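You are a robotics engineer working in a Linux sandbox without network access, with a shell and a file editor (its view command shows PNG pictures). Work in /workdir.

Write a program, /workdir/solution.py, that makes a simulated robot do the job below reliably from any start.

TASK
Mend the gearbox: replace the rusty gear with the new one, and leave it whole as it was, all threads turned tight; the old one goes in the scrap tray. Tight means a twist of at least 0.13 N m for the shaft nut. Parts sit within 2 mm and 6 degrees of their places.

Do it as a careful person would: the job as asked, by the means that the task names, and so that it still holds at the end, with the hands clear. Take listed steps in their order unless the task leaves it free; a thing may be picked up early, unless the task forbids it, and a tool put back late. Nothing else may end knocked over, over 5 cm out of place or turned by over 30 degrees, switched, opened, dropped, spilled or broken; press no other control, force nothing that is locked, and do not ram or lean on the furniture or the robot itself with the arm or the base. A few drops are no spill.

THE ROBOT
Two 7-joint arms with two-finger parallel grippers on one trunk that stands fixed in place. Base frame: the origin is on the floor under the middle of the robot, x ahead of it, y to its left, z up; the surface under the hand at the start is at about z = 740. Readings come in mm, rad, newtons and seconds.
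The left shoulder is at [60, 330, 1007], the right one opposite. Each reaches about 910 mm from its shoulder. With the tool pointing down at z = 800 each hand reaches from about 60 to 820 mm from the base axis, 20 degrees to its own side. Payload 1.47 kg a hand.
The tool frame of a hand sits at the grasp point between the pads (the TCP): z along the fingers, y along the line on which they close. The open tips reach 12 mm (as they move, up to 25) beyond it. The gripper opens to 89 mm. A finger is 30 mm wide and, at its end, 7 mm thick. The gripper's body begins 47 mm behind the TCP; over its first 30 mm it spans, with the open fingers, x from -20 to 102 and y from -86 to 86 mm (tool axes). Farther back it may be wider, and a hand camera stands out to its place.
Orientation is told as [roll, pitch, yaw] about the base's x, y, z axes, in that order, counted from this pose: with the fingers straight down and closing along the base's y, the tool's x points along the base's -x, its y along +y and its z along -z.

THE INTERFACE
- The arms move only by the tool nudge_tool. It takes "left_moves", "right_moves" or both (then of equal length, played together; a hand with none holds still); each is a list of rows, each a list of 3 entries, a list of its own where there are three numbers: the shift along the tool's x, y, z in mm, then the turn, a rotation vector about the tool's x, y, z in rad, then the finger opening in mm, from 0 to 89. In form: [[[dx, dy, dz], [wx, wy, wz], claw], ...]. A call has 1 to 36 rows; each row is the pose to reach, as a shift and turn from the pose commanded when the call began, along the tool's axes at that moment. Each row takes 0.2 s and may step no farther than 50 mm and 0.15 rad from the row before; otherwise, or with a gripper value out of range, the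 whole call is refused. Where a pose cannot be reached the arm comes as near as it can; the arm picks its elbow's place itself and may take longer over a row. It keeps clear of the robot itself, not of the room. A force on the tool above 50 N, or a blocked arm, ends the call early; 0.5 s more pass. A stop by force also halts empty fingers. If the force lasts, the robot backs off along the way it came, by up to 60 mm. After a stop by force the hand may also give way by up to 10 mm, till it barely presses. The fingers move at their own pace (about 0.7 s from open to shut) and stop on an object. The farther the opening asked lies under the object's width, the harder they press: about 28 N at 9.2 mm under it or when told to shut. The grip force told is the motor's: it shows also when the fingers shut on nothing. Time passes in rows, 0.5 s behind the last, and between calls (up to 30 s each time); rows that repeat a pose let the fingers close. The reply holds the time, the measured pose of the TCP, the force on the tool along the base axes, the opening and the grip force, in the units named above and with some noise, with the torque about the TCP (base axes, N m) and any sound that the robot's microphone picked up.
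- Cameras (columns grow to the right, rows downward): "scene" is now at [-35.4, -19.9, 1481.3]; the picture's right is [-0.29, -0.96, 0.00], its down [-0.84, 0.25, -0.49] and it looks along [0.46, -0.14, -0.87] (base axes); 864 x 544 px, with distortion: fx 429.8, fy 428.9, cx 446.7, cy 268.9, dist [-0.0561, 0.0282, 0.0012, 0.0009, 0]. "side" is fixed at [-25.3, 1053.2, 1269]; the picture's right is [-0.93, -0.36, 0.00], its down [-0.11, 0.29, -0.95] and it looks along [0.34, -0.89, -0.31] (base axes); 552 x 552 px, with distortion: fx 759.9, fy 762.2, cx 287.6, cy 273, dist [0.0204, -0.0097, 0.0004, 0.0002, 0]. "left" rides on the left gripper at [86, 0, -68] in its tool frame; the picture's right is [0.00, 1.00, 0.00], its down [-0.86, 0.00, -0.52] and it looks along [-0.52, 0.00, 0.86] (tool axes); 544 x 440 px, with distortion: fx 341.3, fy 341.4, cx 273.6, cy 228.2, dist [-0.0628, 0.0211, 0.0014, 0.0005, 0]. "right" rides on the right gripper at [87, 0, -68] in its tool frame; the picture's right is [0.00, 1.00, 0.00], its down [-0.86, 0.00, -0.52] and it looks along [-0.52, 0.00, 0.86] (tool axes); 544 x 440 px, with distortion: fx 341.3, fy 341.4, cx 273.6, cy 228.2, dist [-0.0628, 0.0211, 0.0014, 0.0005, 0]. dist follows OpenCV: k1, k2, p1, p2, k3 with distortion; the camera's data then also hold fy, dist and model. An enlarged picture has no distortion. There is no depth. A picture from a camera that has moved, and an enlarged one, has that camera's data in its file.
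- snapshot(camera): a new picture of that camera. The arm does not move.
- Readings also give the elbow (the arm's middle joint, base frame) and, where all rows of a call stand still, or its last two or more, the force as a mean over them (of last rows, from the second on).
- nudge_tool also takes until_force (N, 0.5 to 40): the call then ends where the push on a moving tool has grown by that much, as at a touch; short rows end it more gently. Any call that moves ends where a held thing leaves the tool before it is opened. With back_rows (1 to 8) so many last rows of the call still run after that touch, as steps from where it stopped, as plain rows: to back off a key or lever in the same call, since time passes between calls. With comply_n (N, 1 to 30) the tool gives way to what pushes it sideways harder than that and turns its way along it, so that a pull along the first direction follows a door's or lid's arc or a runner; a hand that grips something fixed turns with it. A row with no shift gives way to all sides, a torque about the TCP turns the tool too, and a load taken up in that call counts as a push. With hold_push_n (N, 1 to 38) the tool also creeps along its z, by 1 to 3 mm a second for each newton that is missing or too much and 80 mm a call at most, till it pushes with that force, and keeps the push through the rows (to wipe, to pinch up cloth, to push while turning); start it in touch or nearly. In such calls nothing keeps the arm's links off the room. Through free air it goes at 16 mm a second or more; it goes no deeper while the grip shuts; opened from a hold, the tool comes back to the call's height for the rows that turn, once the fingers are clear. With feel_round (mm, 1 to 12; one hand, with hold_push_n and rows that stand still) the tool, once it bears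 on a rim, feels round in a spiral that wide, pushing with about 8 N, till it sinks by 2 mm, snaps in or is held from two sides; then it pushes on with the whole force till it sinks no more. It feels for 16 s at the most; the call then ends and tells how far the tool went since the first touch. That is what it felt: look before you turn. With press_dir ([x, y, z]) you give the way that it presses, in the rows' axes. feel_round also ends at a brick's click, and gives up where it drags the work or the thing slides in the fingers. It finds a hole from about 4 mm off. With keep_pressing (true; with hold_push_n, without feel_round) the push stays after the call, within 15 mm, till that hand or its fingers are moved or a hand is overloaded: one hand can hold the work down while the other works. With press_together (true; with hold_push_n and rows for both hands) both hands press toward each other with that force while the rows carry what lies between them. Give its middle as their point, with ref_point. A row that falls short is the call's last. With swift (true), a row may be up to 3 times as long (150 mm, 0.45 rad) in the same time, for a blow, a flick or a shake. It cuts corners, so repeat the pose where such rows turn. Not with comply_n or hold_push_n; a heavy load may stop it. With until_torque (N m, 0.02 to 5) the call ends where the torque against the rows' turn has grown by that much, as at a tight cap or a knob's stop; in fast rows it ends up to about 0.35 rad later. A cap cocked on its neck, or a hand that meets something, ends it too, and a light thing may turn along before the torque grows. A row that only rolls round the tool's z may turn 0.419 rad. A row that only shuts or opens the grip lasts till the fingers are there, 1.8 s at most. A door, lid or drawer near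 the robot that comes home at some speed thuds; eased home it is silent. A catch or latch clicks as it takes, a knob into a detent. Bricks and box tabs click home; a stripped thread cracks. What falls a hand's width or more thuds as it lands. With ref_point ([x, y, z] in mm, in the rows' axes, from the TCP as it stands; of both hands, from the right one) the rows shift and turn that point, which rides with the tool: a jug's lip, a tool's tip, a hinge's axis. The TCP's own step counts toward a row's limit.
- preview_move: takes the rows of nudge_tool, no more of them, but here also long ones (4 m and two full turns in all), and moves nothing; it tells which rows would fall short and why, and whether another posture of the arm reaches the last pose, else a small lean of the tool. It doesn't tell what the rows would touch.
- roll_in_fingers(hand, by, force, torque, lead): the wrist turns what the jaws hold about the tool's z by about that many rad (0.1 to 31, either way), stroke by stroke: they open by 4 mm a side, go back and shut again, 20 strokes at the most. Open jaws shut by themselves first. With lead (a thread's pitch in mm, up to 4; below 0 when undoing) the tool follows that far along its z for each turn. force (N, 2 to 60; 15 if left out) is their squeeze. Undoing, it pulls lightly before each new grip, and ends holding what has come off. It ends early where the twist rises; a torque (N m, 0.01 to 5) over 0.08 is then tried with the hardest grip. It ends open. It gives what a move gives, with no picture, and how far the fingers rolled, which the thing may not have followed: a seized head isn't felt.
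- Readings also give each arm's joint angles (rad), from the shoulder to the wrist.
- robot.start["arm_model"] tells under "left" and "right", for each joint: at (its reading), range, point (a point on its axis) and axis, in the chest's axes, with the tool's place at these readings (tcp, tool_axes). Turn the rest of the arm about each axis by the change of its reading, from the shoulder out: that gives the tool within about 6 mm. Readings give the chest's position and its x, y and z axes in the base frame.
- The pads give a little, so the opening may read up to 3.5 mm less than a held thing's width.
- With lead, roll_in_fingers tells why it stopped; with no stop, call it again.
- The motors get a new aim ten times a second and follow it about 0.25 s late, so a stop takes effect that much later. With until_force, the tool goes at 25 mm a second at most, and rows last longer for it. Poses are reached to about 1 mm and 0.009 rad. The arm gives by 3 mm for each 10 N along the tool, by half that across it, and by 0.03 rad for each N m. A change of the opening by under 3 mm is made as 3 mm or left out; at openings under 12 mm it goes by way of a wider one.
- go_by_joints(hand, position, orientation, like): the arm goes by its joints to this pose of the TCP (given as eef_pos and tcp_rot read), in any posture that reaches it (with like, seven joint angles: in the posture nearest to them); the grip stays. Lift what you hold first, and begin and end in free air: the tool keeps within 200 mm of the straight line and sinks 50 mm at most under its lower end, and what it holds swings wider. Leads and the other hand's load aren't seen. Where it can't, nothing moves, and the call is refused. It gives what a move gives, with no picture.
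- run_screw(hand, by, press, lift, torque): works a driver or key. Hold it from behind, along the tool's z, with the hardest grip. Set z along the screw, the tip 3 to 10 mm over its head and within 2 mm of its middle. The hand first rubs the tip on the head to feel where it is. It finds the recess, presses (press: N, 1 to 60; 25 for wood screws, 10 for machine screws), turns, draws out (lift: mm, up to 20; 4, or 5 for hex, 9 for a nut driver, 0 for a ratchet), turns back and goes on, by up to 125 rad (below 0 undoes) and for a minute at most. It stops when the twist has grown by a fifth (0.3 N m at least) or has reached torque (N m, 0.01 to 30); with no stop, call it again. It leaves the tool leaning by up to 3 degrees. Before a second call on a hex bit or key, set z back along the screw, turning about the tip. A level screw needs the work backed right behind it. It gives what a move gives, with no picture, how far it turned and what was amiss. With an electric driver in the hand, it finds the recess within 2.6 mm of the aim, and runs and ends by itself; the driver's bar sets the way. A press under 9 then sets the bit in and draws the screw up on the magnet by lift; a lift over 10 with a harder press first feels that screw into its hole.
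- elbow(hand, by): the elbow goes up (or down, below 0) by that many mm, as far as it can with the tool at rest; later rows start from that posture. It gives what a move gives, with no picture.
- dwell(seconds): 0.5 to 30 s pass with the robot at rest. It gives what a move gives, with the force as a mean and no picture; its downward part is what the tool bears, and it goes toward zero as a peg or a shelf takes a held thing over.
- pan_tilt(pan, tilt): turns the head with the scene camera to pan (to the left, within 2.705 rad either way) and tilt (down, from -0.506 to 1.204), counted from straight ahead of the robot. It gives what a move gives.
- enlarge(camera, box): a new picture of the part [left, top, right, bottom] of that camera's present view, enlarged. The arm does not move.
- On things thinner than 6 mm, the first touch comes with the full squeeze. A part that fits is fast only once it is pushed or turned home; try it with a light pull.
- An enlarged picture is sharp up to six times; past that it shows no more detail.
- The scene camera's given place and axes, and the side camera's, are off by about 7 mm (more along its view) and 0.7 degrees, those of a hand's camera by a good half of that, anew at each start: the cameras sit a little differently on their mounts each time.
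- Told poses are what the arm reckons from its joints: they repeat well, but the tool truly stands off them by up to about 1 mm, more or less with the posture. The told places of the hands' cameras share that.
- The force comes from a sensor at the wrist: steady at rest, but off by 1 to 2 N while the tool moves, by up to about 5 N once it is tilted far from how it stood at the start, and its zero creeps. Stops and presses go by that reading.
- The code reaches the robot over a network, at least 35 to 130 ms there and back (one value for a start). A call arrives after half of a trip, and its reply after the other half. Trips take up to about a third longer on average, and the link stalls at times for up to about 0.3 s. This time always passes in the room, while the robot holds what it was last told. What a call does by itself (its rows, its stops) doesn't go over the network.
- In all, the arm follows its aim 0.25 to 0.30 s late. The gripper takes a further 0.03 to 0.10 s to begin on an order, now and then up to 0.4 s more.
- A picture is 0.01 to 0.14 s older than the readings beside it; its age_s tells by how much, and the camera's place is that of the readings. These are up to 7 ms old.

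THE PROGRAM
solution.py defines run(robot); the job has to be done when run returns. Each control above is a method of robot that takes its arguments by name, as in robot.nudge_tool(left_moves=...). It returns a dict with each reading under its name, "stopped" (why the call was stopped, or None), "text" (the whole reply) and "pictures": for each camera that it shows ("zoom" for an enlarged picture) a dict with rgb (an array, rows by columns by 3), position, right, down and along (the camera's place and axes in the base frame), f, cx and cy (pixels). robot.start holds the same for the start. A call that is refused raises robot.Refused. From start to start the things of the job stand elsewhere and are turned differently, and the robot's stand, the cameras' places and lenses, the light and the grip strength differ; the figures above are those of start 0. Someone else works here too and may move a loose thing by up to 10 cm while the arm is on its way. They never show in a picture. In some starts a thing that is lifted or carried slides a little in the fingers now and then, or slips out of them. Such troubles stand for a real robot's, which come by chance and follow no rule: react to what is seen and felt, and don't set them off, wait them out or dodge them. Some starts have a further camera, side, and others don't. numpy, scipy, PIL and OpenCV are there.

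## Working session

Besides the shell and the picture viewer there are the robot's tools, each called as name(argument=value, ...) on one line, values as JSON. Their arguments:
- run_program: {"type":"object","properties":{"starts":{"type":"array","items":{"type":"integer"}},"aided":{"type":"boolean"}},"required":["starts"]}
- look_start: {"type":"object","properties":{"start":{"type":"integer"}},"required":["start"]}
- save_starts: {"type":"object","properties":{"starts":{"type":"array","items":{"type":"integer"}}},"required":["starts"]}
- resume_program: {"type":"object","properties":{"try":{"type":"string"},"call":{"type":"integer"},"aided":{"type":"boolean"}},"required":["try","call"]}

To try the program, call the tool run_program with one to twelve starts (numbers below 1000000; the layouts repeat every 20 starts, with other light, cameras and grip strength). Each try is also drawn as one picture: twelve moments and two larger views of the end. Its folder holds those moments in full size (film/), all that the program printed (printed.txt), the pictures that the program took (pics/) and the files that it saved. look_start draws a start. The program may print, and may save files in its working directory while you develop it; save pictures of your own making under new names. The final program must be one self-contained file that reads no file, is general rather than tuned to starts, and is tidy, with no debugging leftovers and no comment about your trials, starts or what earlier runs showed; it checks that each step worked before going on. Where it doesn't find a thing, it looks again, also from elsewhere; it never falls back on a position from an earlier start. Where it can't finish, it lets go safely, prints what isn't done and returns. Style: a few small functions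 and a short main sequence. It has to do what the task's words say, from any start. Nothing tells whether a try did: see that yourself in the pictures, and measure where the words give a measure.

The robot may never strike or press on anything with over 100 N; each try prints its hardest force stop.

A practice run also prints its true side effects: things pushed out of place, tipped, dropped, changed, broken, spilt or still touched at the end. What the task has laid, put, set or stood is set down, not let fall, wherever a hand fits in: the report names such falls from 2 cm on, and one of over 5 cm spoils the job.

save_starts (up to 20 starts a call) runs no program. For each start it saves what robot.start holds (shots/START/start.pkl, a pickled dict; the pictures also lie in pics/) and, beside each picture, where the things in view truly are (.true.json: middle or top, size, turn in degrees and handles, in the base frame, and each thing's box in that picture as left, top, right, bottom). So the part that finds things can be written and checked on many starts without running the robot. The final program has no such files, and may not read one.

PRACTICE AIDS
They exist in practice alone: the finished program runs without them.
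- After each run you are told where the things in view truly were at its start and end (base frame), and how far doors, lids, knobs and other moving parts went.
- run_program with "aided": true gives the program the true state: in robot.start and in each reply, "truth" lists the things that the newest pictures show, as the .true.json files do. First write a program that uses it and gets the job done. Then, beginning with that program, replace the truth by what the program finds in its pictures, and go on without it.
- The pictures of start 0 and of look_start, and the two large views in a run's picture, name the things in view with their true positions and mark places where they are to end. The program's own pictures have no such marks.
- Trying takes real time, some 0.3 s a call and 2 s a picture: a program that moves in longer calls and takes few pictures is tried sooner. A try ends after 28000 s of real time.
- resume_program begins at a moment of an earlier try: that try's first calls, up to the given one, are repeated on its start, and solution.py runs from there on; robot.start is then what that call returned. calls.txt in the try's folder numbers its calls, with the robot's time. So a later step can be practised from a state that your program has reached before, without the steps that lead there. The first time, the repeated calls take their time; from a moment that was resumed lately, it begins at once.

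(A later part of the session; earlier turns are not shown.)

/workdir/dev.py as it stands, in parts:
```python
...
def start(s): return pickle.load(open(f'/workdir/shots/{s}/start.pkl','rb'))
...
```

```bash
cd /workdir && cat src/g_handle.py dbg.py lg exp0.py exp.py dev.py
```

```text
# ---------------------------------------------------------------- finding a part

def warmth(pic, sight, radius):
    """How reddish a gear's face is at that radius."""
    red, green, _ = np.log(sample(pic["rgb"], project(pic, sight.pos + circle(radius) @ sight.rot.T)[None])[0] + 6.0).T
    return float(np.median(red - green))


def is_part(bench, pic, part, sight):
    """Tells a part from a poor match, from the gears of the other shaft, and the new gear from the rusty one."""
    if sight.score < 0.45:
        return False
    if part in (NUT, PLATE):
        return sight.score > 0.55
    other_shaft = 2 * bench.gearbox - bench.seats[NUT].pos
    if span(sight.pos, other_shaft) < 12 and sight.pos[2] < bench.gearbox[2] - 4:
        return False
    return part not in (NEW, RUSTY) or (warmth(pic, sight, 17.0) > 0.17) == (part is RUSTY)


def look_at(bench, arm, part, guess, rot=None):
    """A close look at a part where it is thought to be; its pose, or None."""
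    rot = bench.across(arm) if rot is None else rot
    beyond = 75.0 if span(guess.pos, bench.seats[NUT].pos) < 10 else 50.0
    travel(bench, arm, view_pose(bench, guess.pos, rot, beyond), claw=part.width + 14)
    pic = arm.zoom(guess.pos, part.radius + 22)
    sight = find(pic, part, guess.pos, 20, [guess.rot @ rot for rot in spins(part)], (-6, 0, 6))
    LOG("look", part.name, sight.pos, round(math.degrees(yaw_of(sight.rot)), 1), round(math.degrees(tilt_of(sight.rot)), 1), round(sight.score, 2), round(warmth(pic, sight, 17.0), 2))
    if not is_part(bench, pic, part, sight):
        return None
    bench.where[part] = Pose(sight.pos, nearest_turn(part, sight.rot, guess.rot))
    return bench.where[part]


def nearest_turn(part, rot, near):
    """Of the turns in which the part looks as it does in rot, the one nearest to near."""
    return rot @ spin(part.pitch * round(yaw_of(rot.T @ near) / part.pitch))


def leans(*tilts):
    return [turn(axis) for tilt in tilts for axis in circle(tilt, corners=round(6 + 8 * tilt))]


def guesses_in(bench, pic, part, centre, reach, rises, tilts=()):
    rots = [lean @ rot for lean in [np.eye(3)] + leans(*tilts) for rot in spins(part, 1.8)]
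    centre = at_height(centre, bench.top + part.height)
    sights = [refine([pic], part, guess, 10.0, 0.3) for guess in match(pic, part, centre, reach, rots, rises, keep=8)]
    best = max(sights, key=lambda sight: sight.score * is_part(bench, pic, part, sight))
    LOG("guess", part.name, best.pos, round(math.degrees(tilt_of(best.rot)), 1), round(best.score, 2))
    return [best] if is_part(bench, pic, part, best) else []


def search(bench, arm, part):
    """Guesses for a lost part with the side to look from: near its last place, on the gearbox, then anywhere."""
    last = at_height(bench.where[part].pos, bench.top)
    for rot in (bench.across(arm), bench.across(arm) @ spin(math.pi)):
        travel(bench, arm, view_pose(bench, last, rot, -40, 240), claw=89)
        pic = with_gradients(arm.snapshot())
        yield from ((guess, rot) for guess in guesses_in(bench, pic, part, last, 130, (0, 14)))
        if span(last, bench.gearbox) < 160:
            middle = at_height(bench.gearbox, bench.top + 30)
            travel(bench, arm, view_pose(bench, middle, rot, 0, 200))
            pic = arm.zoom(middle, 105)
            yield from ((guess, rot) for guess in guesses_in(bench, pic, part, middle, 110, range(0, 120, 14)))
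            yield from ((guess, rot) for guess in guesses_in(bench, pic, part, middle, 110, range(10, 120, 18), (0.35, 0.7)))
    for shift in circle(170, corners=6):
        pic = bench.scene_zoom(last + shift, 150)
        yield from ((guess, None) for guess in guesses_in(bench, pic, part, last + shift, 150, (6,)))


def locate(bench, part, preferred=None):
    """The arm for a part, and the part's pose as that arm sees it now."""
    def closely(guess, rot=None):
        arm = bench.use(bench.arm_for(guess.pos, preferred))
        if not arm.calibrated:
            bench.where[part] = guess
            calibrate(bench, arm, part, guess.pos)
            guess = bench.where[part]
        return arm, look_at(bench, arm, part, guess, rot)

    arm, pose = closely(bench.where[part])
    guesses = search(bench, arm, part)
    while pose is None:
        guess = next(guesses, None)
        if guess is None:
            raise Mishap(f"the {part.name} was not found")
        arm, pose = closely(*guess)
    return arm, pose


# ---------------------------------------------------------------- picking and laying

def obstacles(bench, but):
    """Points on the upper edges of the gearbox and of the other parts."""
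    shaft = [circle(r, 21) + z * UP for r, z in ((4, STUD_TOP), (8, 92))]
    cluster = [circle(r, -21) + z * UP for r, z in ((4, 104), (17, 92), (22, 66), (31, 32))]
    case = [circle(1) * [x, y, 0] + 34 * UP for x, y in ((72, 52), (62, 42))]
    frame = bench.seats[PLATE].rot
    points = [at_height(bench.gearbox, bench.top) + np.vstack(shaft + cluster + case) @ frame.T]
    return np.vstack(points + [part.edges(pose)[0][::3] for part, pose in bench.where.items() if part is not but])


def clash(points, hand, claw):
    """How deep the hand would cut into the points as it comes down to this pose."""
    x, y, z = ((points - hand.pos) @ hand.rot).T
    out = np.abs(y) - claw / 2
    fingers = np.interp(out, [-3, -2, 9, 10, 17, 42, 43], [999, -tip_reach(claw), -tip_reach(claw), -8, -8, 40, 999])
    underside = np.minimum(np.where(np.abs(x) < 18, fingers, 999), np.where((x > -108) & (x < 40) & (out < 45), 44, 999))
    return float(np.maximum(z - underside, 0).max())


def grasp_pose(bench, arm, part, pose, claw):
    """The hand's pose for gripping a part: clear of other things, and turned so that it suits the part's seat."""
    rot = spin(yaw_of(pose.rot)) if tilt_of(pose.rot) < 0.06 else pose.rot
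    best = rot @ bench.seats[part].rot.T @ bench.across(arm)
    best = nearest_turn(part, rot, best) if part in (NUT, PLATE) else best
    pos = pose.pos + rot[:, 2] * (tip_reach(part.width) + part.bare - part.height)
    if span(pos, bench.seats[NUT].pos) < 10:
        pos[2] = max(pos[2], bench.lowest)
    points = obstacles(bench, part)

    def cost(angle):
        hand = Pose(pos, best @ spin(angle))
        return clash(points, hand, claw) + 0.3 * abs(wrapped(angle)) + 99 * (abs(arm.wrist(hand)) > 2.75)

    return Pose(pos, best @ spin(min(np.arange(0, math.tau - 0.01, part.pitch), key=cost)))


def grip(arm, part, pose):
    """Shuts the fingers on the part at that pose."""
    arm.move(arm.aim.pos, claw=part.width - 12)
    if abs(arm.read("opening") - part.width) > 3.5:
        arm.move(arm.aim.pos, claw=part.width + 14)
        raise Mishap(f"the fingers did not close on the {part.name}")
    arm.load, arm.hold = part, compose(inverse(arm.pose()), pose)


def pick(bench, arm, part, pose):
    claw = part.width + 12
    hand = grasp_pose(bench, arm, part, pose, claw)
    travel(bench, arm, Pose(hand.pos + hand.rot[:, 2] * (part.height + 2), hand.rot), claw)
    if arm.feel(hand.pos, 6.0) and np.linalg.norm(arm.aim.pos - hand.pos) > 4:
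        raise Mishap(f"the fingers met something on the way to the {part.name}")
    grip(arm, part, pose)
    if span(pose.pos, bench.gearbox) < 100:
        arm.move(at_height(arm.aim.pos, bench.headroom(pose.pos)), step=10.0)


def take(bench, part, goal):
    """Gets the part into the hand that reaches the goal, by way of the bench if the other one has to fetch it."""
    while not bench.arm_for(goal).load:
        holder = next((arm for arm in bench.arms if arm.load), None)
        if holder:
            lay(bench, holder, free_spot(bench, part, [holder, bench.arm_for(goal)]))
        arm, pose = locate(bench, part, bench.arm_for(goal))
        pick(bench, arm, part, pose)
    return bench.arm_for(goal)


def check_hold(arm):
    """Measures how the part lies in the fingers."""
    part, guess = arm.load, compose(arm.pose(), arm.hold)
    rots = [lean @ guess.rot @ spin(angle) for lean in [np.eye(3)] + leans(0.15)
            for angle in np.linspace(-0.12, 0.12, 7)]
    sight = find(arm.zoom(guess.pos, part.radius + 8), part, guess.pos, 9, rots, (-6, -3, 0), tilt=0.05)
    LOG("hold", part.name, sight.pos, sight.pos - guess.pos, np.degrees(turn_of(sight.rot @ guess.rot.T)).round(1), round(sight.score, 2))
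    if sight.score > 0.4:
        arm.hold = compose(inverse(arm.pose()), Pose(sight.pos, nearest_turn(part, sight.rot, guess.rot)))


def room_on(mask, cell):
    return cv2.distanceTransform(cv2.medianBlur(mask.astype(np.uint8), 3), cv2.DIST_L2, 5) * cell


def free_spot(bench, part, arms):
    """A bare place on the mat or the board, in front of the gearbox, that these arms reach."""
    masks, places = materials(bench.scene(), at_height(bench.gearbox, bench.top), 480, 4.0)
    table = cv2.morphologyEx(masks["mat"], cv2.MORPH_CLOSE, np.ones((1, 101), np.uint8))
    on_mat = np.minimum(room_on(masks["mat"], 4.0), room_on(table, 4.0) - 12)
    on_board = room_on(masks["wood"], 4.0) * (np.linalg.norm(places - bench.board, axis=-1) < 260) - 8
    room = np.maximum(on_mat, on_board) - part.radius
    places = places + (on_board > on_mat)[..., None] * BOARD * UP
    costs = np.linalg.norm((places - bench.gearbox)[..., :2], axis=-1) + 25 * np.maximum(26 - room, 0)
    for arm in arms:
        stretch = np.linalg.norm(places[..., :2] - arm.shoulder, axis=-1)
        costs += np.where((stretch < 260) | (stretch > REACH - 20), np.inf, np.maximum(np.abs(stretch - 450) - 130, 0))
    costs[(room < 12) | (places[..., 0] > bench.gearbox[0] - 60)] = np.inf
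    points = obstacles(bench, part)
    for index in np.argsort(costs, axis=None)[:np.isfinite(costs).sum()]:
        place = places.reshape(-1, 3)[index]
        hands = [Pose(place + UP * tip_reach(part.width), bench.across(arm)) for arm in arms]
        apart = np.linalg.norm((points - place)[:, :2], axis=1).min() > part.radius + 10
        if apart and not any(clash(points, hand, part.width + 20) for hand in hands):
            LOG("spot", part.name, place, room.ravel()[index])
            return place
    raise Mishap(f"there is no room to lay the {part.name} down")


def lay(bench, arm, place, guarded=12.0):
    """Sets the held part down on the place, by touch."""
    part = arm.load
    rest = Pose(place + part.height * UP, spin(yaw_of(bench.across(arm) @ arm.hold.rot)))
    hand = compose(rest, inverse(arm.hold))
    travel(bench, arm, Pose(hand.pos + guarded * UP, hand.rot))
    if not arm.feel(hand.pos - 6 * UP, 3.0) or arm.aim.pos[2] > hand.pos[2] + 9:
        raise Mishap(f"the {part.name} did not come to rest where it should")
    bench.where[part] = rest
    arm.release()



# ================= debugging only
np.set_printoptions(precision=3, suppress=True, linewidth=200)
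_LOG = open("log.txt", "w")
def LOG(*a):
    print(*a, file=_LOG, flush=True)
def TRUTH(r, name):
    for t in r.get("truth") or []:
        if t["name"] == name and "centre" in t: return t["centre"], t["yaw"], t["tilt"]
class Spy:
    def __init__(self, robot):
        self._r = robot; self.n = 0; self.start = robot.start; self.Refused = robot.Refused; self.seen = {}
    def __getattr__(self, name):
        f = getattr(self._r, name)
        def call(**kw):
            r = f(**kw); self.n += 1
            side = "left" if "left_moves" in kw else "right" if "right_moves" in kw else kw.get("hand")
            if side:
                LOG("  #%d" % self.n, name[:5], side[0], len(kw.get(side + "_moves", [])), {k: v for k, v in kw.items() if k[:5] in ("until", "hold_", "feel_")} or "", "t%.1f" % r["time"],
                    *[f"{k}{r[side + '_' + n]}".replace(" ", "") for k, n in zip("p r F T o".split(), ["eef_pos", "tcp_rot", "wrist_force", "ft_torque", "opening"])], "j7", r[side + "_joint angles"][6], (r["stopped"] or "")[:90],
                    *[l for l in r["text"].split("\n") if not l.startswith(("time", "left_", "right_", "chest", "head pan", "stopped")) and "joints allow" not in l])
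                for n in ("shaft nut", "bridge plate", "red-ringed gear", "yellow-ringed gear", "blue-ringed gear", "rusty gear", "new gear", "scrap tray", "spare gear board"):
                    t = TRUTH(r, n)
                    if t and t != self.seen.get(n):
                        o = self.seen.get(n)
                        if o is None or np.abs(np.array(t[0]) - o[0]).max() > 1 or abs(t[1] - o[1]) > 1 or abs(t[2] - o[2]) > 1:
                            self.seen[n] = t; LOG("      TRUE", n, *t)
            else:
                LOG("  #%d" % self.n, name, kw.get("camera", ""))
            return r
        return call
#!/bin/bash
d=$(ls -d /workdir/runs/$1* | tail -1)
sed 's/stopped in row/row/; s/([a-z]* hand): the//; s/ on the tool changed by as much as was asked.*//; s/; the commanded.*//; s/until_//' $d/log.txt | cut -c1-200

def setup(robot):
    pics = {c: robot.snapshot(camera=c)["pictures"][c] for c in ("left", "right", "scene")}
    robot.start.update({k: v for k, v in robot.dwell(seconds=0.5).items() if k != "pictures"})
    robot.start["pictures"] = pics
    robot = Spy(robot)
    b = Bench(robot); arm = b.fitter = b.arms[1]; b.arms[0].resting = True
    arm.mount = np.array([-0.326, -0.628, 6.291, -0.001, -0.006, 0.004]); arm.calibrated = True
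    b.gearbox = np.array([465.9, -60.5, 841]); S = np.array([465.9, -81.5, 740]); b.board = np.array([430, 295, 773.])
    Y = b.across(arm)
    b.seats = {NUT: Pose(S + 115.8 * UP, np.eye(3)), PLATE: Pose(b.gearbox, Y)}
    for k, p in enumerate((RED, YELLOW, BLUE, RUSTY)): b.seats[p] = Pose(S + (91.8 - 13 * k) * UP, Y)
    b.where.update(b.seats); b.seats[NEW] = b.seats[RUSTY]
    for p, c in ((PLATE, (340, -81, 749.)), (NUT, (340, -160, 755.)), (RED, (275, -151, 753.)), (YELLOW, (275, -71, 753.)), (NEW, (430, 295, 773.))):
        b.where[p] = Pose(np.array(c), b.seats[p].rot)
    return robot, b, arm, S, Y

def run(robot):
    robot, b, arm, S, Y = setup(robot)
    def get(part, p, gap):
        for k in range(3):
            try:
                return take(b, part, S)
            except Mishap as e:
                LOG(e)
    def check(part): check_hold(arm)
    get(PLATE, np.array([340, -81, 749.]), 1.5)
    travel(b, arm, Pose(S + [0, 21, 155], Y)); check(PLATE)
    goal = compose(Pose(S + [0, 21, 101], Y), inverse(arm.hold))
    arm.move(goal.pos + 24 * UP, goal.rot)
    arm.feel(goal.pos - 3 * UP, 10); LOG("gap", arm.pose().pos - goal.pos)
    arm.release()
    get(NUT, np.array([340, -160, 755.]), 3)
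    travel(b, arm, Pose(S + [0, 0, 155], spin(0))); check(NUT)
    hold = Pose(arm.hold.pos, np.eye(3))
    goal = compose(Pose(S + [0, 0, 116], spin(0)), inverse(hold))
    arm.move(goal.pos + 15 * UP, goal.rot)
    arm.feel(goal.pos, 6); LOG("gap", arm.pose().pos - goal.pos)
    z = arm.aim.pos[2] - goal.pos[2]
    rows = [(*compose(Pose(S + [0, 0, 116 + z - 1.0 - 1.04 * k / 13], spin(-STROKE * k / 13)), inverse(hold)), 7) for k in range(0, 14)]
    try:
        arm.play(rows, until_torque=0.1)
    except robot.Refused as e:
        LOG(e); arm.play(rows, until_torque=0.1, swift=True)
    arm.load = None
    for n in range(9):
        z = max(z - 1.04, 0)
        p = S + [0, 0, 101 + 3 + 25 + z]
        arm.follow([(*arm.aim, 30), (p, spin(-STROKE), 30), (p, spin(0), 30), (p, spin(0), 7)])
        N = 13 if z > 2.5 else 26
        if arm.play([(p - UP * 1.04 * k / N, spin(-STROKE * k / N), 7) for k in range(1, N + 1)], until_torque=0.06): break
    for n in range(22):
        arm.play([(arm.aim.pos, arm.aim.rot @ spin(-0.05), 7)])
import json,glob,pickle
def start(s): return pickle.load(open(f'/workdir/shots/{s}/start.pkl','rb'))
def true0(s):
    T={}
    for f in glob.glob(f'/workdir/shots/{s}/pics/*.true.json'):
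        for t in json.load(open(f))['things']:
            if 'centre' in t: T[t['name']]=t
    return T
import numpy as np, cv2
def load(path):
    path=str(path).replace('.png','')
    d=json.load(open(path+'.json'))
    d={k:(np.array(v,float) if isinstance(v,list) else v) for k,v in d.items()}
    d['rgb']=cv2.imread(path+'.png')[:,:,::-1].copy()
    return d
def draw(S,pic,part,pose,im=None,col=(0,0,255)):
    im=pic['rgb'][:,:,::-1].copy() if im is None else im
    for u,v in S.project(pic,part.edges(pose)[0]):
        cv2.circle(im,(int(round(u*16)),int(round(v*16))),14,col,-1,cv2.LINE_AA,4)
    return im
```

View /workdir/start0/pics/000_scene.png

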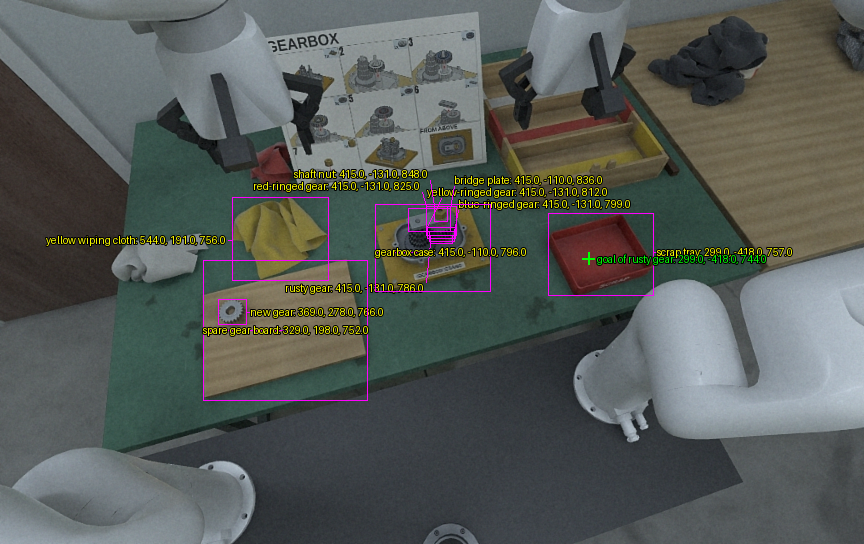

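```bash
cd /workdir && ./lg 011 | cut -c1-170 | tail -62; ls runs/011_start4 runs/011_start4/pics | head -40
```

```text
  #28 nudge r 1  t187.2 p[462.2,-80.5,886.8] r[-0.004,0.002,-0.002] F[0.1,0.3,-0.5] T[-0.04,0.01,-0.01] o19.1 j7 -2.538 
      TRUE shaft nut [462.0, -80.0, 866.0] -150.0 0
  #29 nudge r 4 {'force': 6} t188.5 p[462.9,-80.7,880.9] r[-0.004,0.002,-0.004] F[-0.1,0.7,0.3] T[-0.13,-0.01,0.0] o19.1 j7 -2.534 row 4  force
      TRUE shaft nut [463.0, -81.0, 860.0] -150.0 0
gap [0.121 0.265 9.512]
  #30 nudge r 14 {'torque': 0.1} t191.9 p[464.3,-82.3,879.3] r[0.0,-0.012,1.052] F[1.9,3.8,-0.1] T[-0.05,-0.03,0.0] o19.1 j7 2.637 
      TRUE shaft nut [465.0, -82.0, 859.0] -89.0 1
  #31 nudge r 16  t196.7 p[465.9,-81.2,877.2] r[0.009,-0.003,0.0] F[0.1,1.8,0.2] T[-0.03,-0.01,0.02] o18.7 j7 -2.543 
      TRUE shaft nut [465.0, -81.0, 856.0] -90.0 0
  #32 nudge r 13 {'torque': 0.06} t199.8 p[465.2,-80.5,876.4] r[-0.003,-0.007,1.047] F[-0.5,3.6,0.4] T[-0.06,-0.02,0.01] o18.7 j7 2.655 
      TRUE shaft nut [465.0, -81.0, 855.0] -30.0 0
  #33 nudge r 16  t204.4 p[466.0,-81.4,876.0] r[0.007,-0.002,0.007] F[0.4,2.2,-0.4] T[-0.04,-0.06,0.02] o18.7 j7 -2.545 
  #34 nudge r 13 {'torque': 0.06} t207.5 p[465.3,-80.6,874.9] r[0.0,-0.006,1.049] F[-0.1,3.4,0.0] T[-0.08,0.02,0.01] o19.1 j7 2.651 
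      TRUE shaft nut [465.0, -81.0, 854.0] 30.0 0
  #35 nudge r 16  t212.1 p[465.8,-81.2,875.6] r[0.007,-0.005,0.005] F[0.8,0.9,-0.4] T[-0.11,0.0,0.01] o18.7 j7 -2.539 
  #36 nudge r 13 {'torque': 0.06} t216.1 p[465.4,-80.5,874.6] r[0.0,-0.008,1.049] F[0.6,4.1,-0.1] T[-0.13,0.08,0.02] o19.1 j7 2.651 
      TRUE shaft nut [465.0, -81.0, 853.0] 90.0 0
  #37 nudge r 16  t220.6 p[466.2,-81.3,874.8] r[0.007,-0.004,0.003] F[2.4,2.2,0.1] T[-0.08,0.06,0.01] o18.7 j7 -2.538 
  #38 nudge r 13 {'torque': 0.06} t224.2 p[465.4,-80.3,873.6] r[0.0,-0.007,1.049] F[0.3,3.6,-0.1] T[-0.07,0.02,0.01] o18.7 j7 2.653 
      TRUE shaft nut [465.0, -81.0, 852.0] 150.0 0
  #39 nudge r 16  t228.7 p[466.0,-81.2,873.6] r[0.007,-0.003,0.003] F[2.2,2.0,0.0] T[-0.03,0.05,-0.01] o18.7 j7 -2.534 
  #40 nudge r 13 {'torque': 0.06} t232.7 p[465.5,-80.6,872.3] r[0.0,-0.007,1.045] F[0.1,3.4,0.2] T[-0.09,0.07,0.01] o18.7 j7 2.655 
      TRUE shaft nut [465.0, -81.0, 851.0] -150.0 0
  #41 nudge r 16  t237.3 p[465.4,-81.3,872.3] r[0.005,-0.005,0.009] F[-0.1,1.7,-0.2] T[-0.02,0.03,0.02] o18.7 j7 -2.534 
  #42 nudge r 13 {'torque': 0.06} t240.4 p[465.2,-81.0,871.3] r[-0.002,-0.005,1.047] F[-2.2,2.4,0.1] T[-0.12,0.01,0.02] o18.7 j7 2.656 
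      TRUE shaft nut [465.0, -81.0, 850.0] -90.0 0
  #43 nudge r 16  t245.0 p[465.4,-81.3,871.6] r[0.004,0.0,0.007] F[0.1,2.6,-0.4] T[-0.11,0.02,0.02] o18.7 j7 -2.532 
  #44 nudge r 26 {'torque': 0.06} t252.8 p[465.3,-81.0,870.7] r[0.0,-0.004,1.049] F[-0.5,2.8,-0.6] T[-0.1,-0.05,-0.01] o18.7 j7 2.655 
      TRUE shaft nut [465.0, -81.0, 849.0] -30.0 0
  #45 nudge r 16  t257.3 p[466.4,-81.2,870.8] r[0.007,-0.004,0.007] F[1.6,2.2,-0.3] T[-0.11,0.06,-0.01] o18.7 j7 -2.532 
  #46 nudge r 26 {'torque': 0.06} t259.8 p[465.3,-82.2,870.2] r[0.002,0.001,-1.296] F[0.3,0.2,-0.1] T[-0.12,0.04,-0.05] o18.7 j7 -1.244 row 8  torque grew by the amount a
      TRUE shaft nut [465.0, -81.0, 848.0] -104.0 0
  #47 nudge r 1  t260.6 p[465.2,-82.3,870.2] r[0.002,0.002,-1.337] F[0.6,-0.1,0.1] T[-0.08,0.09,0.08] o18.7 j7 -1.203 
      TRUE shaft nut [465.0, -81.0, 848.0] -106.0 0
  #48 nudge r 1  t261.3 p[465.2,-82.3,870.2] r[0.002,0.0,-1.387] F[0.1,0.7,-0.3] T[-0.12,0.05,0.08] o18.7 j7 -1.154 
      TRUE shaft nut [465.0, -81.0, 848.0] -109.0 0
  #49 nudge r 1  t262.1 p[465.1,-82.3,870.2] r[0.002,0.0,-1.442] F[0.6,1.0,-0.1] T[-0.15,0.14,0.13] o18.7 j7 -1.1 
      TRUE shaft nut [465.0, -81.0, 848.0] -112.0 0
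  #50 nudge r 1  t262.9 p[465.1,-82.3,870.2] r[0.0,0.0,-1.485] F[0.4,0.6,0.0] T[-0.1,0.11,0.22] o19.1 j7 -1.056 
      TRUE shaft nut [465.0, -81.0, 848.0] -114.0 0
  #51 nudge r 1  t263.6 p[465.1,-82.2,870.2] r[0.0,0.0,-1.532] F[-0.1,0.4,0.0] T[-0.08,0.03,0.22] o19.1 j7 -1.009 
      TRUE shaft nut [465.0, -81.0, 848.0] -117.0 0
  #52 nudge r 1  t264.4 p[465.0,-82.2,870.2] r[0.0,0.0,-1.583] F[0.2,0.6,-0.2] T[-0.13,0.03,0.3] o19.1 j7 -0.96 
      TRUE shaft nut [465.0, -81.0, 848.0] -119.0 0
  #53 nudge r 1  t265.1 p[465.0,-82.1,870.2] r[0.0,0.0,-1.63] F[0.0,0.0,0.0] T[-0.11,-0.02,0.34] o19.1 j7 -0.913 
      TRUE shaft nut [465.0, -81.0, 848.0] -121.0 0
  #54 nudge r 1  t265.9 p[464.9,-81.9,870.2] r[0.0,0.0,-1.679] F[0.3,0.9,-0.2] T[-0.07,0.03,0.31] o19.4 j7 -0.864 
      TRUE shaft nut [465.0, -81.0, 848.0] -123.0 0
  #55 nudge r 1  t266.7 p[464.9,-81.7,870.2] r[0.0,0.0,-1.737] F[0.5,0.4,-0.3] T[-0.08,0.04,0.29] o20.2 j7 -0.806 
  #56 nudge r 1  t267.4 p[464.8,-82.1,870.1] r[0.0,0.0,-1.785] F[0.2,0.1,0.1] T[-0.1,0.06,0.26] o20.5 j7 -0.759 
  #57 nudge r 1  t268.4 p[464.8,-81.8,870.1] r[0.003,0.0,-1.838] F[0.3,0.8,-0.1] T[-0.08,0.15,0.24] o20.9 j7 -0.705 
  #58 nudge r 1  t269.3 p[464.9,-81.6,870.3] r[0.0,-0.002,-1.88] F[-2.6,1.0,1.1] T[-0.15,0.09,0.25] o21.2 j7 -0.663 
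  #59 nudge r 1  t270.1 p[464.7,-82.1,870.3] r[-0.002,-0.002,-1.934] F[-3.4,1.2,1.2] T[-0.11,0.03,0.17] o21.2 j7 -0.613 
  #60 nudge r 1  t270.9 p[464.6,-82.0,870.2] r[0.002,0.0,-1.988] F[-2.7,1.7,-0.1] T[-0.11,0.07,0.19] o21.6 j7 -0.557 
  #61 nudge r 1  t271.6 p[464.6,-81.9,870.1] r[0.0,-0.002,-2.033] F[-2.7,1.1,0.7] T[-0.11,0.1,0.18] o21.6 j7 -0.513 
  #62 nudge r 1  t272.5 p[464.7,-81.8,870.1] r[-0.002,0.003,-2.089] F[-1.6,3.0,0.4] T[-0.08,0.06,0.1] o22.0 j7 -0.463 
  #63 nudge r 1  t273.2 p[464.9,-81.6,870.1] r[-0.004,0.002,-2.138] F[-2.4,1.3,0.8] T[-0.1,0.06,0.13] o22.0 j7 -0.415 
  #64 nudge r 1  t274.0 p[464.7,-81.8,870.0] r[-0.002,0.007,-2.185] F[-2.7,1.8,0.2] T[-0.03,0.11,0.06] o22.0 j7 -0.37 
  #65 nudge r 1  t274.8 p[464.5,-81.8,870.0] r[0.0,-0.002,-2.236] F[-4.1,0.4,1.5] T[-0.09,0.09,0.06] o21.6 j7 -0.311 
  #66 nudge r 1  t275.5 p[464.7,-81.6,870.0] r[-0.002,0.0,-2.288] F[-2.4,3.2,0.4] T[-0.07,0.16,0.01] o21.6 j7 -0.264 
  #67 nudge r 1  t276.3 p[464.5,-81.9,869.9] r[-0.003,0.002,-2.337] F[-3.1,2.1,0.5] T[0.0,0.14,0.02] o21.6 j7 -0.218 
  #68 nudge r 1  t277.0 p[464.7,-81.7,869.9] r[-0.007,0.002,-2.393] F[-2.4,3.3,-0.1] T[-0.07,0.08,-0.02] o21.2 j7 -0.168 
runs/011_start4:
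calls.txt
film
film.png
log.txt
pics
printed.txt
solution.py

runs/011_start4/pics:
119_right.json
119_right.png
120_left.json
120_left.png
121_right.json
121_right.png
122_scene.json
122_scene.png
125_zoom.json
125_zoom.png
132_zoom.json
132_zoom.png
134_right.json
134_right.png
136_zoom.json
136_zoom.png
142_zoom.json
142_zoom.png
148_zoom.json
148_zoom.png
154_zoom.json
154_zoom.png
```

```bash
cd /workdir && ./lg 011 | cut -c1-170 | head -48; python3 -c "
import dev
s=dev.start(4)
for j in s['arm_model']['right']['joints'] if 'joints' in s['arm_model']['right'] else s['arm_model']['right'].items(): print(j)
"
```

```text
  #1 nudge r 7  t144.4 p[340.1,-131.6,861.0] r[0.003,0.0,-1.571] F[0.3,0.3,-0.7] T[-0.07,0.05,-0.01] o39.6 j7 -1.021 
      TRUE shaft nut [340.0, -160.0, 747.0] 60.0 0
      TRUE bridge plate [340.0, -81.0, 744.0] -90.0 0
      TRUE red-ringed gear [275.0, -151.0, 746.0] -90.0 0
      TRUE yellow-ringed gear [275.0, -71.0, 746.0] -90.0 0
      TRUE blue-ringed gear [465.0, -81.0, 800.0] -90.0 0
      TRUE rusty gear [465.0, -81.0, 787.0] -90.0 0
      TRUE new gear [430.0, 295.0, 767.0] -90.0 0
      TRUE scrap tray [377.0, -370.0, 757.0] -93.0 0
      TRUE spare gear board [390.0, 215.0, 753.0] -90.0 0
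  #2 enlarge right
look bridge plate [340.748 -81.514 749.074] -89.9 0.6 1.0 -0.23
  #3 nudge r 5  t146.7 p[340.5,-80.9,777.2] r[-0.002,-0.002,-1.572] F[-0.2,0.6,-0.5] T[-0.1,-0.02,0.0] o39.6 j7 -0.799 
      TRUE bridge plate [345.0, -30.0, 744.0] -90.0 0
  #4 nudge r 3 {'force': 6.0} t147.8 p[340.8,-81.6,766.4] r[0.0,0.0,-1.572] F[0.2,0.4,-0.2] T[-0.08,0.02,-0.01] o39.6 j7 -0.78 
      TRUE bridge plate [350.0, 5.0, 744.0] -90.0 0
  #5 nudge r 1  t148.8 p[340.9,-81.5,766.5] r[0.0,0.0,-1.572] F[0.1,0.4,-0.1] T[-0.08,0.0,0.0] o13.7 j7 -0.78 
  #6 nudge r 1  t149.8 p[340.9,-81.5,766.5] r[0.0,0.0,-1.572] F[0.0,0.4,-0.3] T[-0.07,-0.01,0.0] o39.6 j7 -0.78 
the fingers did not close on the bridge plate
  #7 nudge r 7  t151.7 p[341.1,-131.5,861.3] r[0.002,0.002,-1.573] F[0.2,0.4,0.1] T[-0.07,0.01,0.0] o39.6 j7 -1.028 
  #8 enlarge right
look bridge plate [353.431 -77.512 747.223] 1.5 4.8 0.12 -0.41
  #9 nudge r 5  t153.7 p[340.6,-41.4,980.1] r[0.002,0.0,-1.573] F[0.3,0.6,0.0] T[-0.11,0.03,0.0] o88.9 j7 -0.845 
  #10 snapshot right
guess bridge plate [351.003   5.304 753.614] 4.7 0.98
  #11 nudge r 3  t155.8 p[351.2,-44.8,884.9] r[-0.004,-0.002,-1.572] F[0.0,0.7,0.0] T[-0.1,0.0,0.01] o40.3 j7 -0.831 
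  #12 enlarge right
look bridge plate [350.919   4.126 749.032] 90.0 0.8 0.99 -0.24
  #13 nudge r 24  t161.8 p[350.6,4.2,777.2] r[0.0,0.002,1.571] F[0.5,1.0,0.0] T[-0.16,0.08,0.0] o37.1 j7 2.576 
  #14 nudge r 3 {'force': 6.0} t163.0 p[351.3,4.2,765.8] r[-0.002,0.0,1.573] F[0.1,0.7,-0.1] T[-0.12,0.02,0.0] o37.1 j7 2.592 
  #15 nudge r 1  t164.0 p[351.3,4.3,766.0] r[-0.002,0.002,1.573] F[0.0,0.7,0.2] T[-0.14,0.03,0.0] o25.9 j7 2.592 
  #16 nudge r 25  t169.5 p[466.1,-60.1,894.9] r[0.002,0.002,-1.569] F[-0.1,0.6,-0.5] T[-0.11,-0.02,-0.01] o25.9 j7 -0.927 
      TRUE bridge plate [466.0, -61.0, 873.0] 90.0 0
  #17 enlarge right
hold bridge plate [466.839 -61.223 877.52 ] [ 0.29  -1.297 -0.413] [ 0.1 -0.6  0.3] 0.75
  #18 nudge r 1  t170.6 p[465.4,-59.2,882.6] r[0.002,0.01,-1.571] F[0.7,0.6,-0.4] T[-0.11,0.1,0.0] o25.9 j7 -0.923 
      TRUE bridge plate [465.0, -59.0, 861.0] 90.0 0
  #19 nudge r 7 {'force': 10} t172.6 p[465.7,-59.7,857.8] r[0.003,0.005,-1.571] F[-1.9,-0.5,5.2] T[-0.22,0.03,-0.02] o25.9 j7 -0.899 
      TRUE bridge plate [466.0, -60.0, 836.0] 90.0 0
gap [ 0.454 -0.209 -0.59 ]
  #20 nudge r 2  t174.2 p[464.7,-60.1,880.3] r[0.0,0.009,-1.569] F[0.7,0.7,0.3] T[-0.13,0.1,-0.01] o38.2 j7 -0.923 
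  #21 nudge r 7  t176.1 p[340.2,-209.7,834.7] r[0.0,0.001,-1.571] F[0.1,-0.1,0.0] T[0.0,0.01,0.0] o32.8 j7 -1.288 
  #22 enlarge right
look shaft nut [ 341.244 -160.948  755.659] 30.1 0.3 0.94 -0.4
  #23 nudge r 10  t178.8 p[341.4,-160.6,785.4] r[-0.002,-0.002,-2.614] F[-0.2,0.4,-0.2] T[-0.05,-0.05,0.0] o29.9 j7 -0.075 
  #24 nudge r 5 {'force': 6.0} t180.4 p[341.2,-160.8,768.1] r[0.0,0.0,-2.613] F[0.4,0.6,0.1] T[-0.09,0.05,0.0] o29.9 j7 -0.007 
  #25 nudge r 1  t181.5 p[341.2,-160.8,768.2] r[0.0,0.0,-2.613] F[0.2,0.4,0.3] T[-0.08,0.01,0.0] o19.1 j7 -0.007 
  #26 nudge r 21  t186.3 p[465.5,-81.3,894.7] r[-0.002,0.0,-0.004] F[0.2,0.9,-0.8] T[-0.14,0.02,0.0] o19.1 j7 -2.545 
('at', [1.06465, -0.51714, -0.39846, 2.04849, -0.19303, 1.57568, -2.42863])
('range', [[-3.05433, 3.05433], [-2.02458, 2.05949], [-3.05433, 3.05433], [-0.05236, 3.15905], [-3.05433, 3.05433], [-1.65806, 3.10669], [-3.05433, 3.05433]])
('point', [[60.0, -330.0, 0.0], [60.0, -330.0, 0.0], [-10.2, -456.7, 254.7], [28.0, -429.8, 278.6], [296.5, -217.3, 356.4], [296.5, -217.3, 356.4], [354.0, -167.6, 259.4]])
('axis', [[0.0, 0.0, 1.0], [-0.8746, 0.4848, 0.0], [-0.2397, -0.4325, 0.8692], [-0.6425, 0.7419, 0.1919], [0.7565, 0.6539, 0.005], [-0.654, 0.7565, 0.0], [0.0001, 0.0001, -1.0]])
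('slides', [False, False, False, False, False, False, False])
('tcp', [354.1, -167.6, 109.6])
('tool_axes', [[-1.0, 0.0001, -0.0001], [0.0001, 1.0, 0.0001], [0.0001, 0.0001, -1.0]])
```

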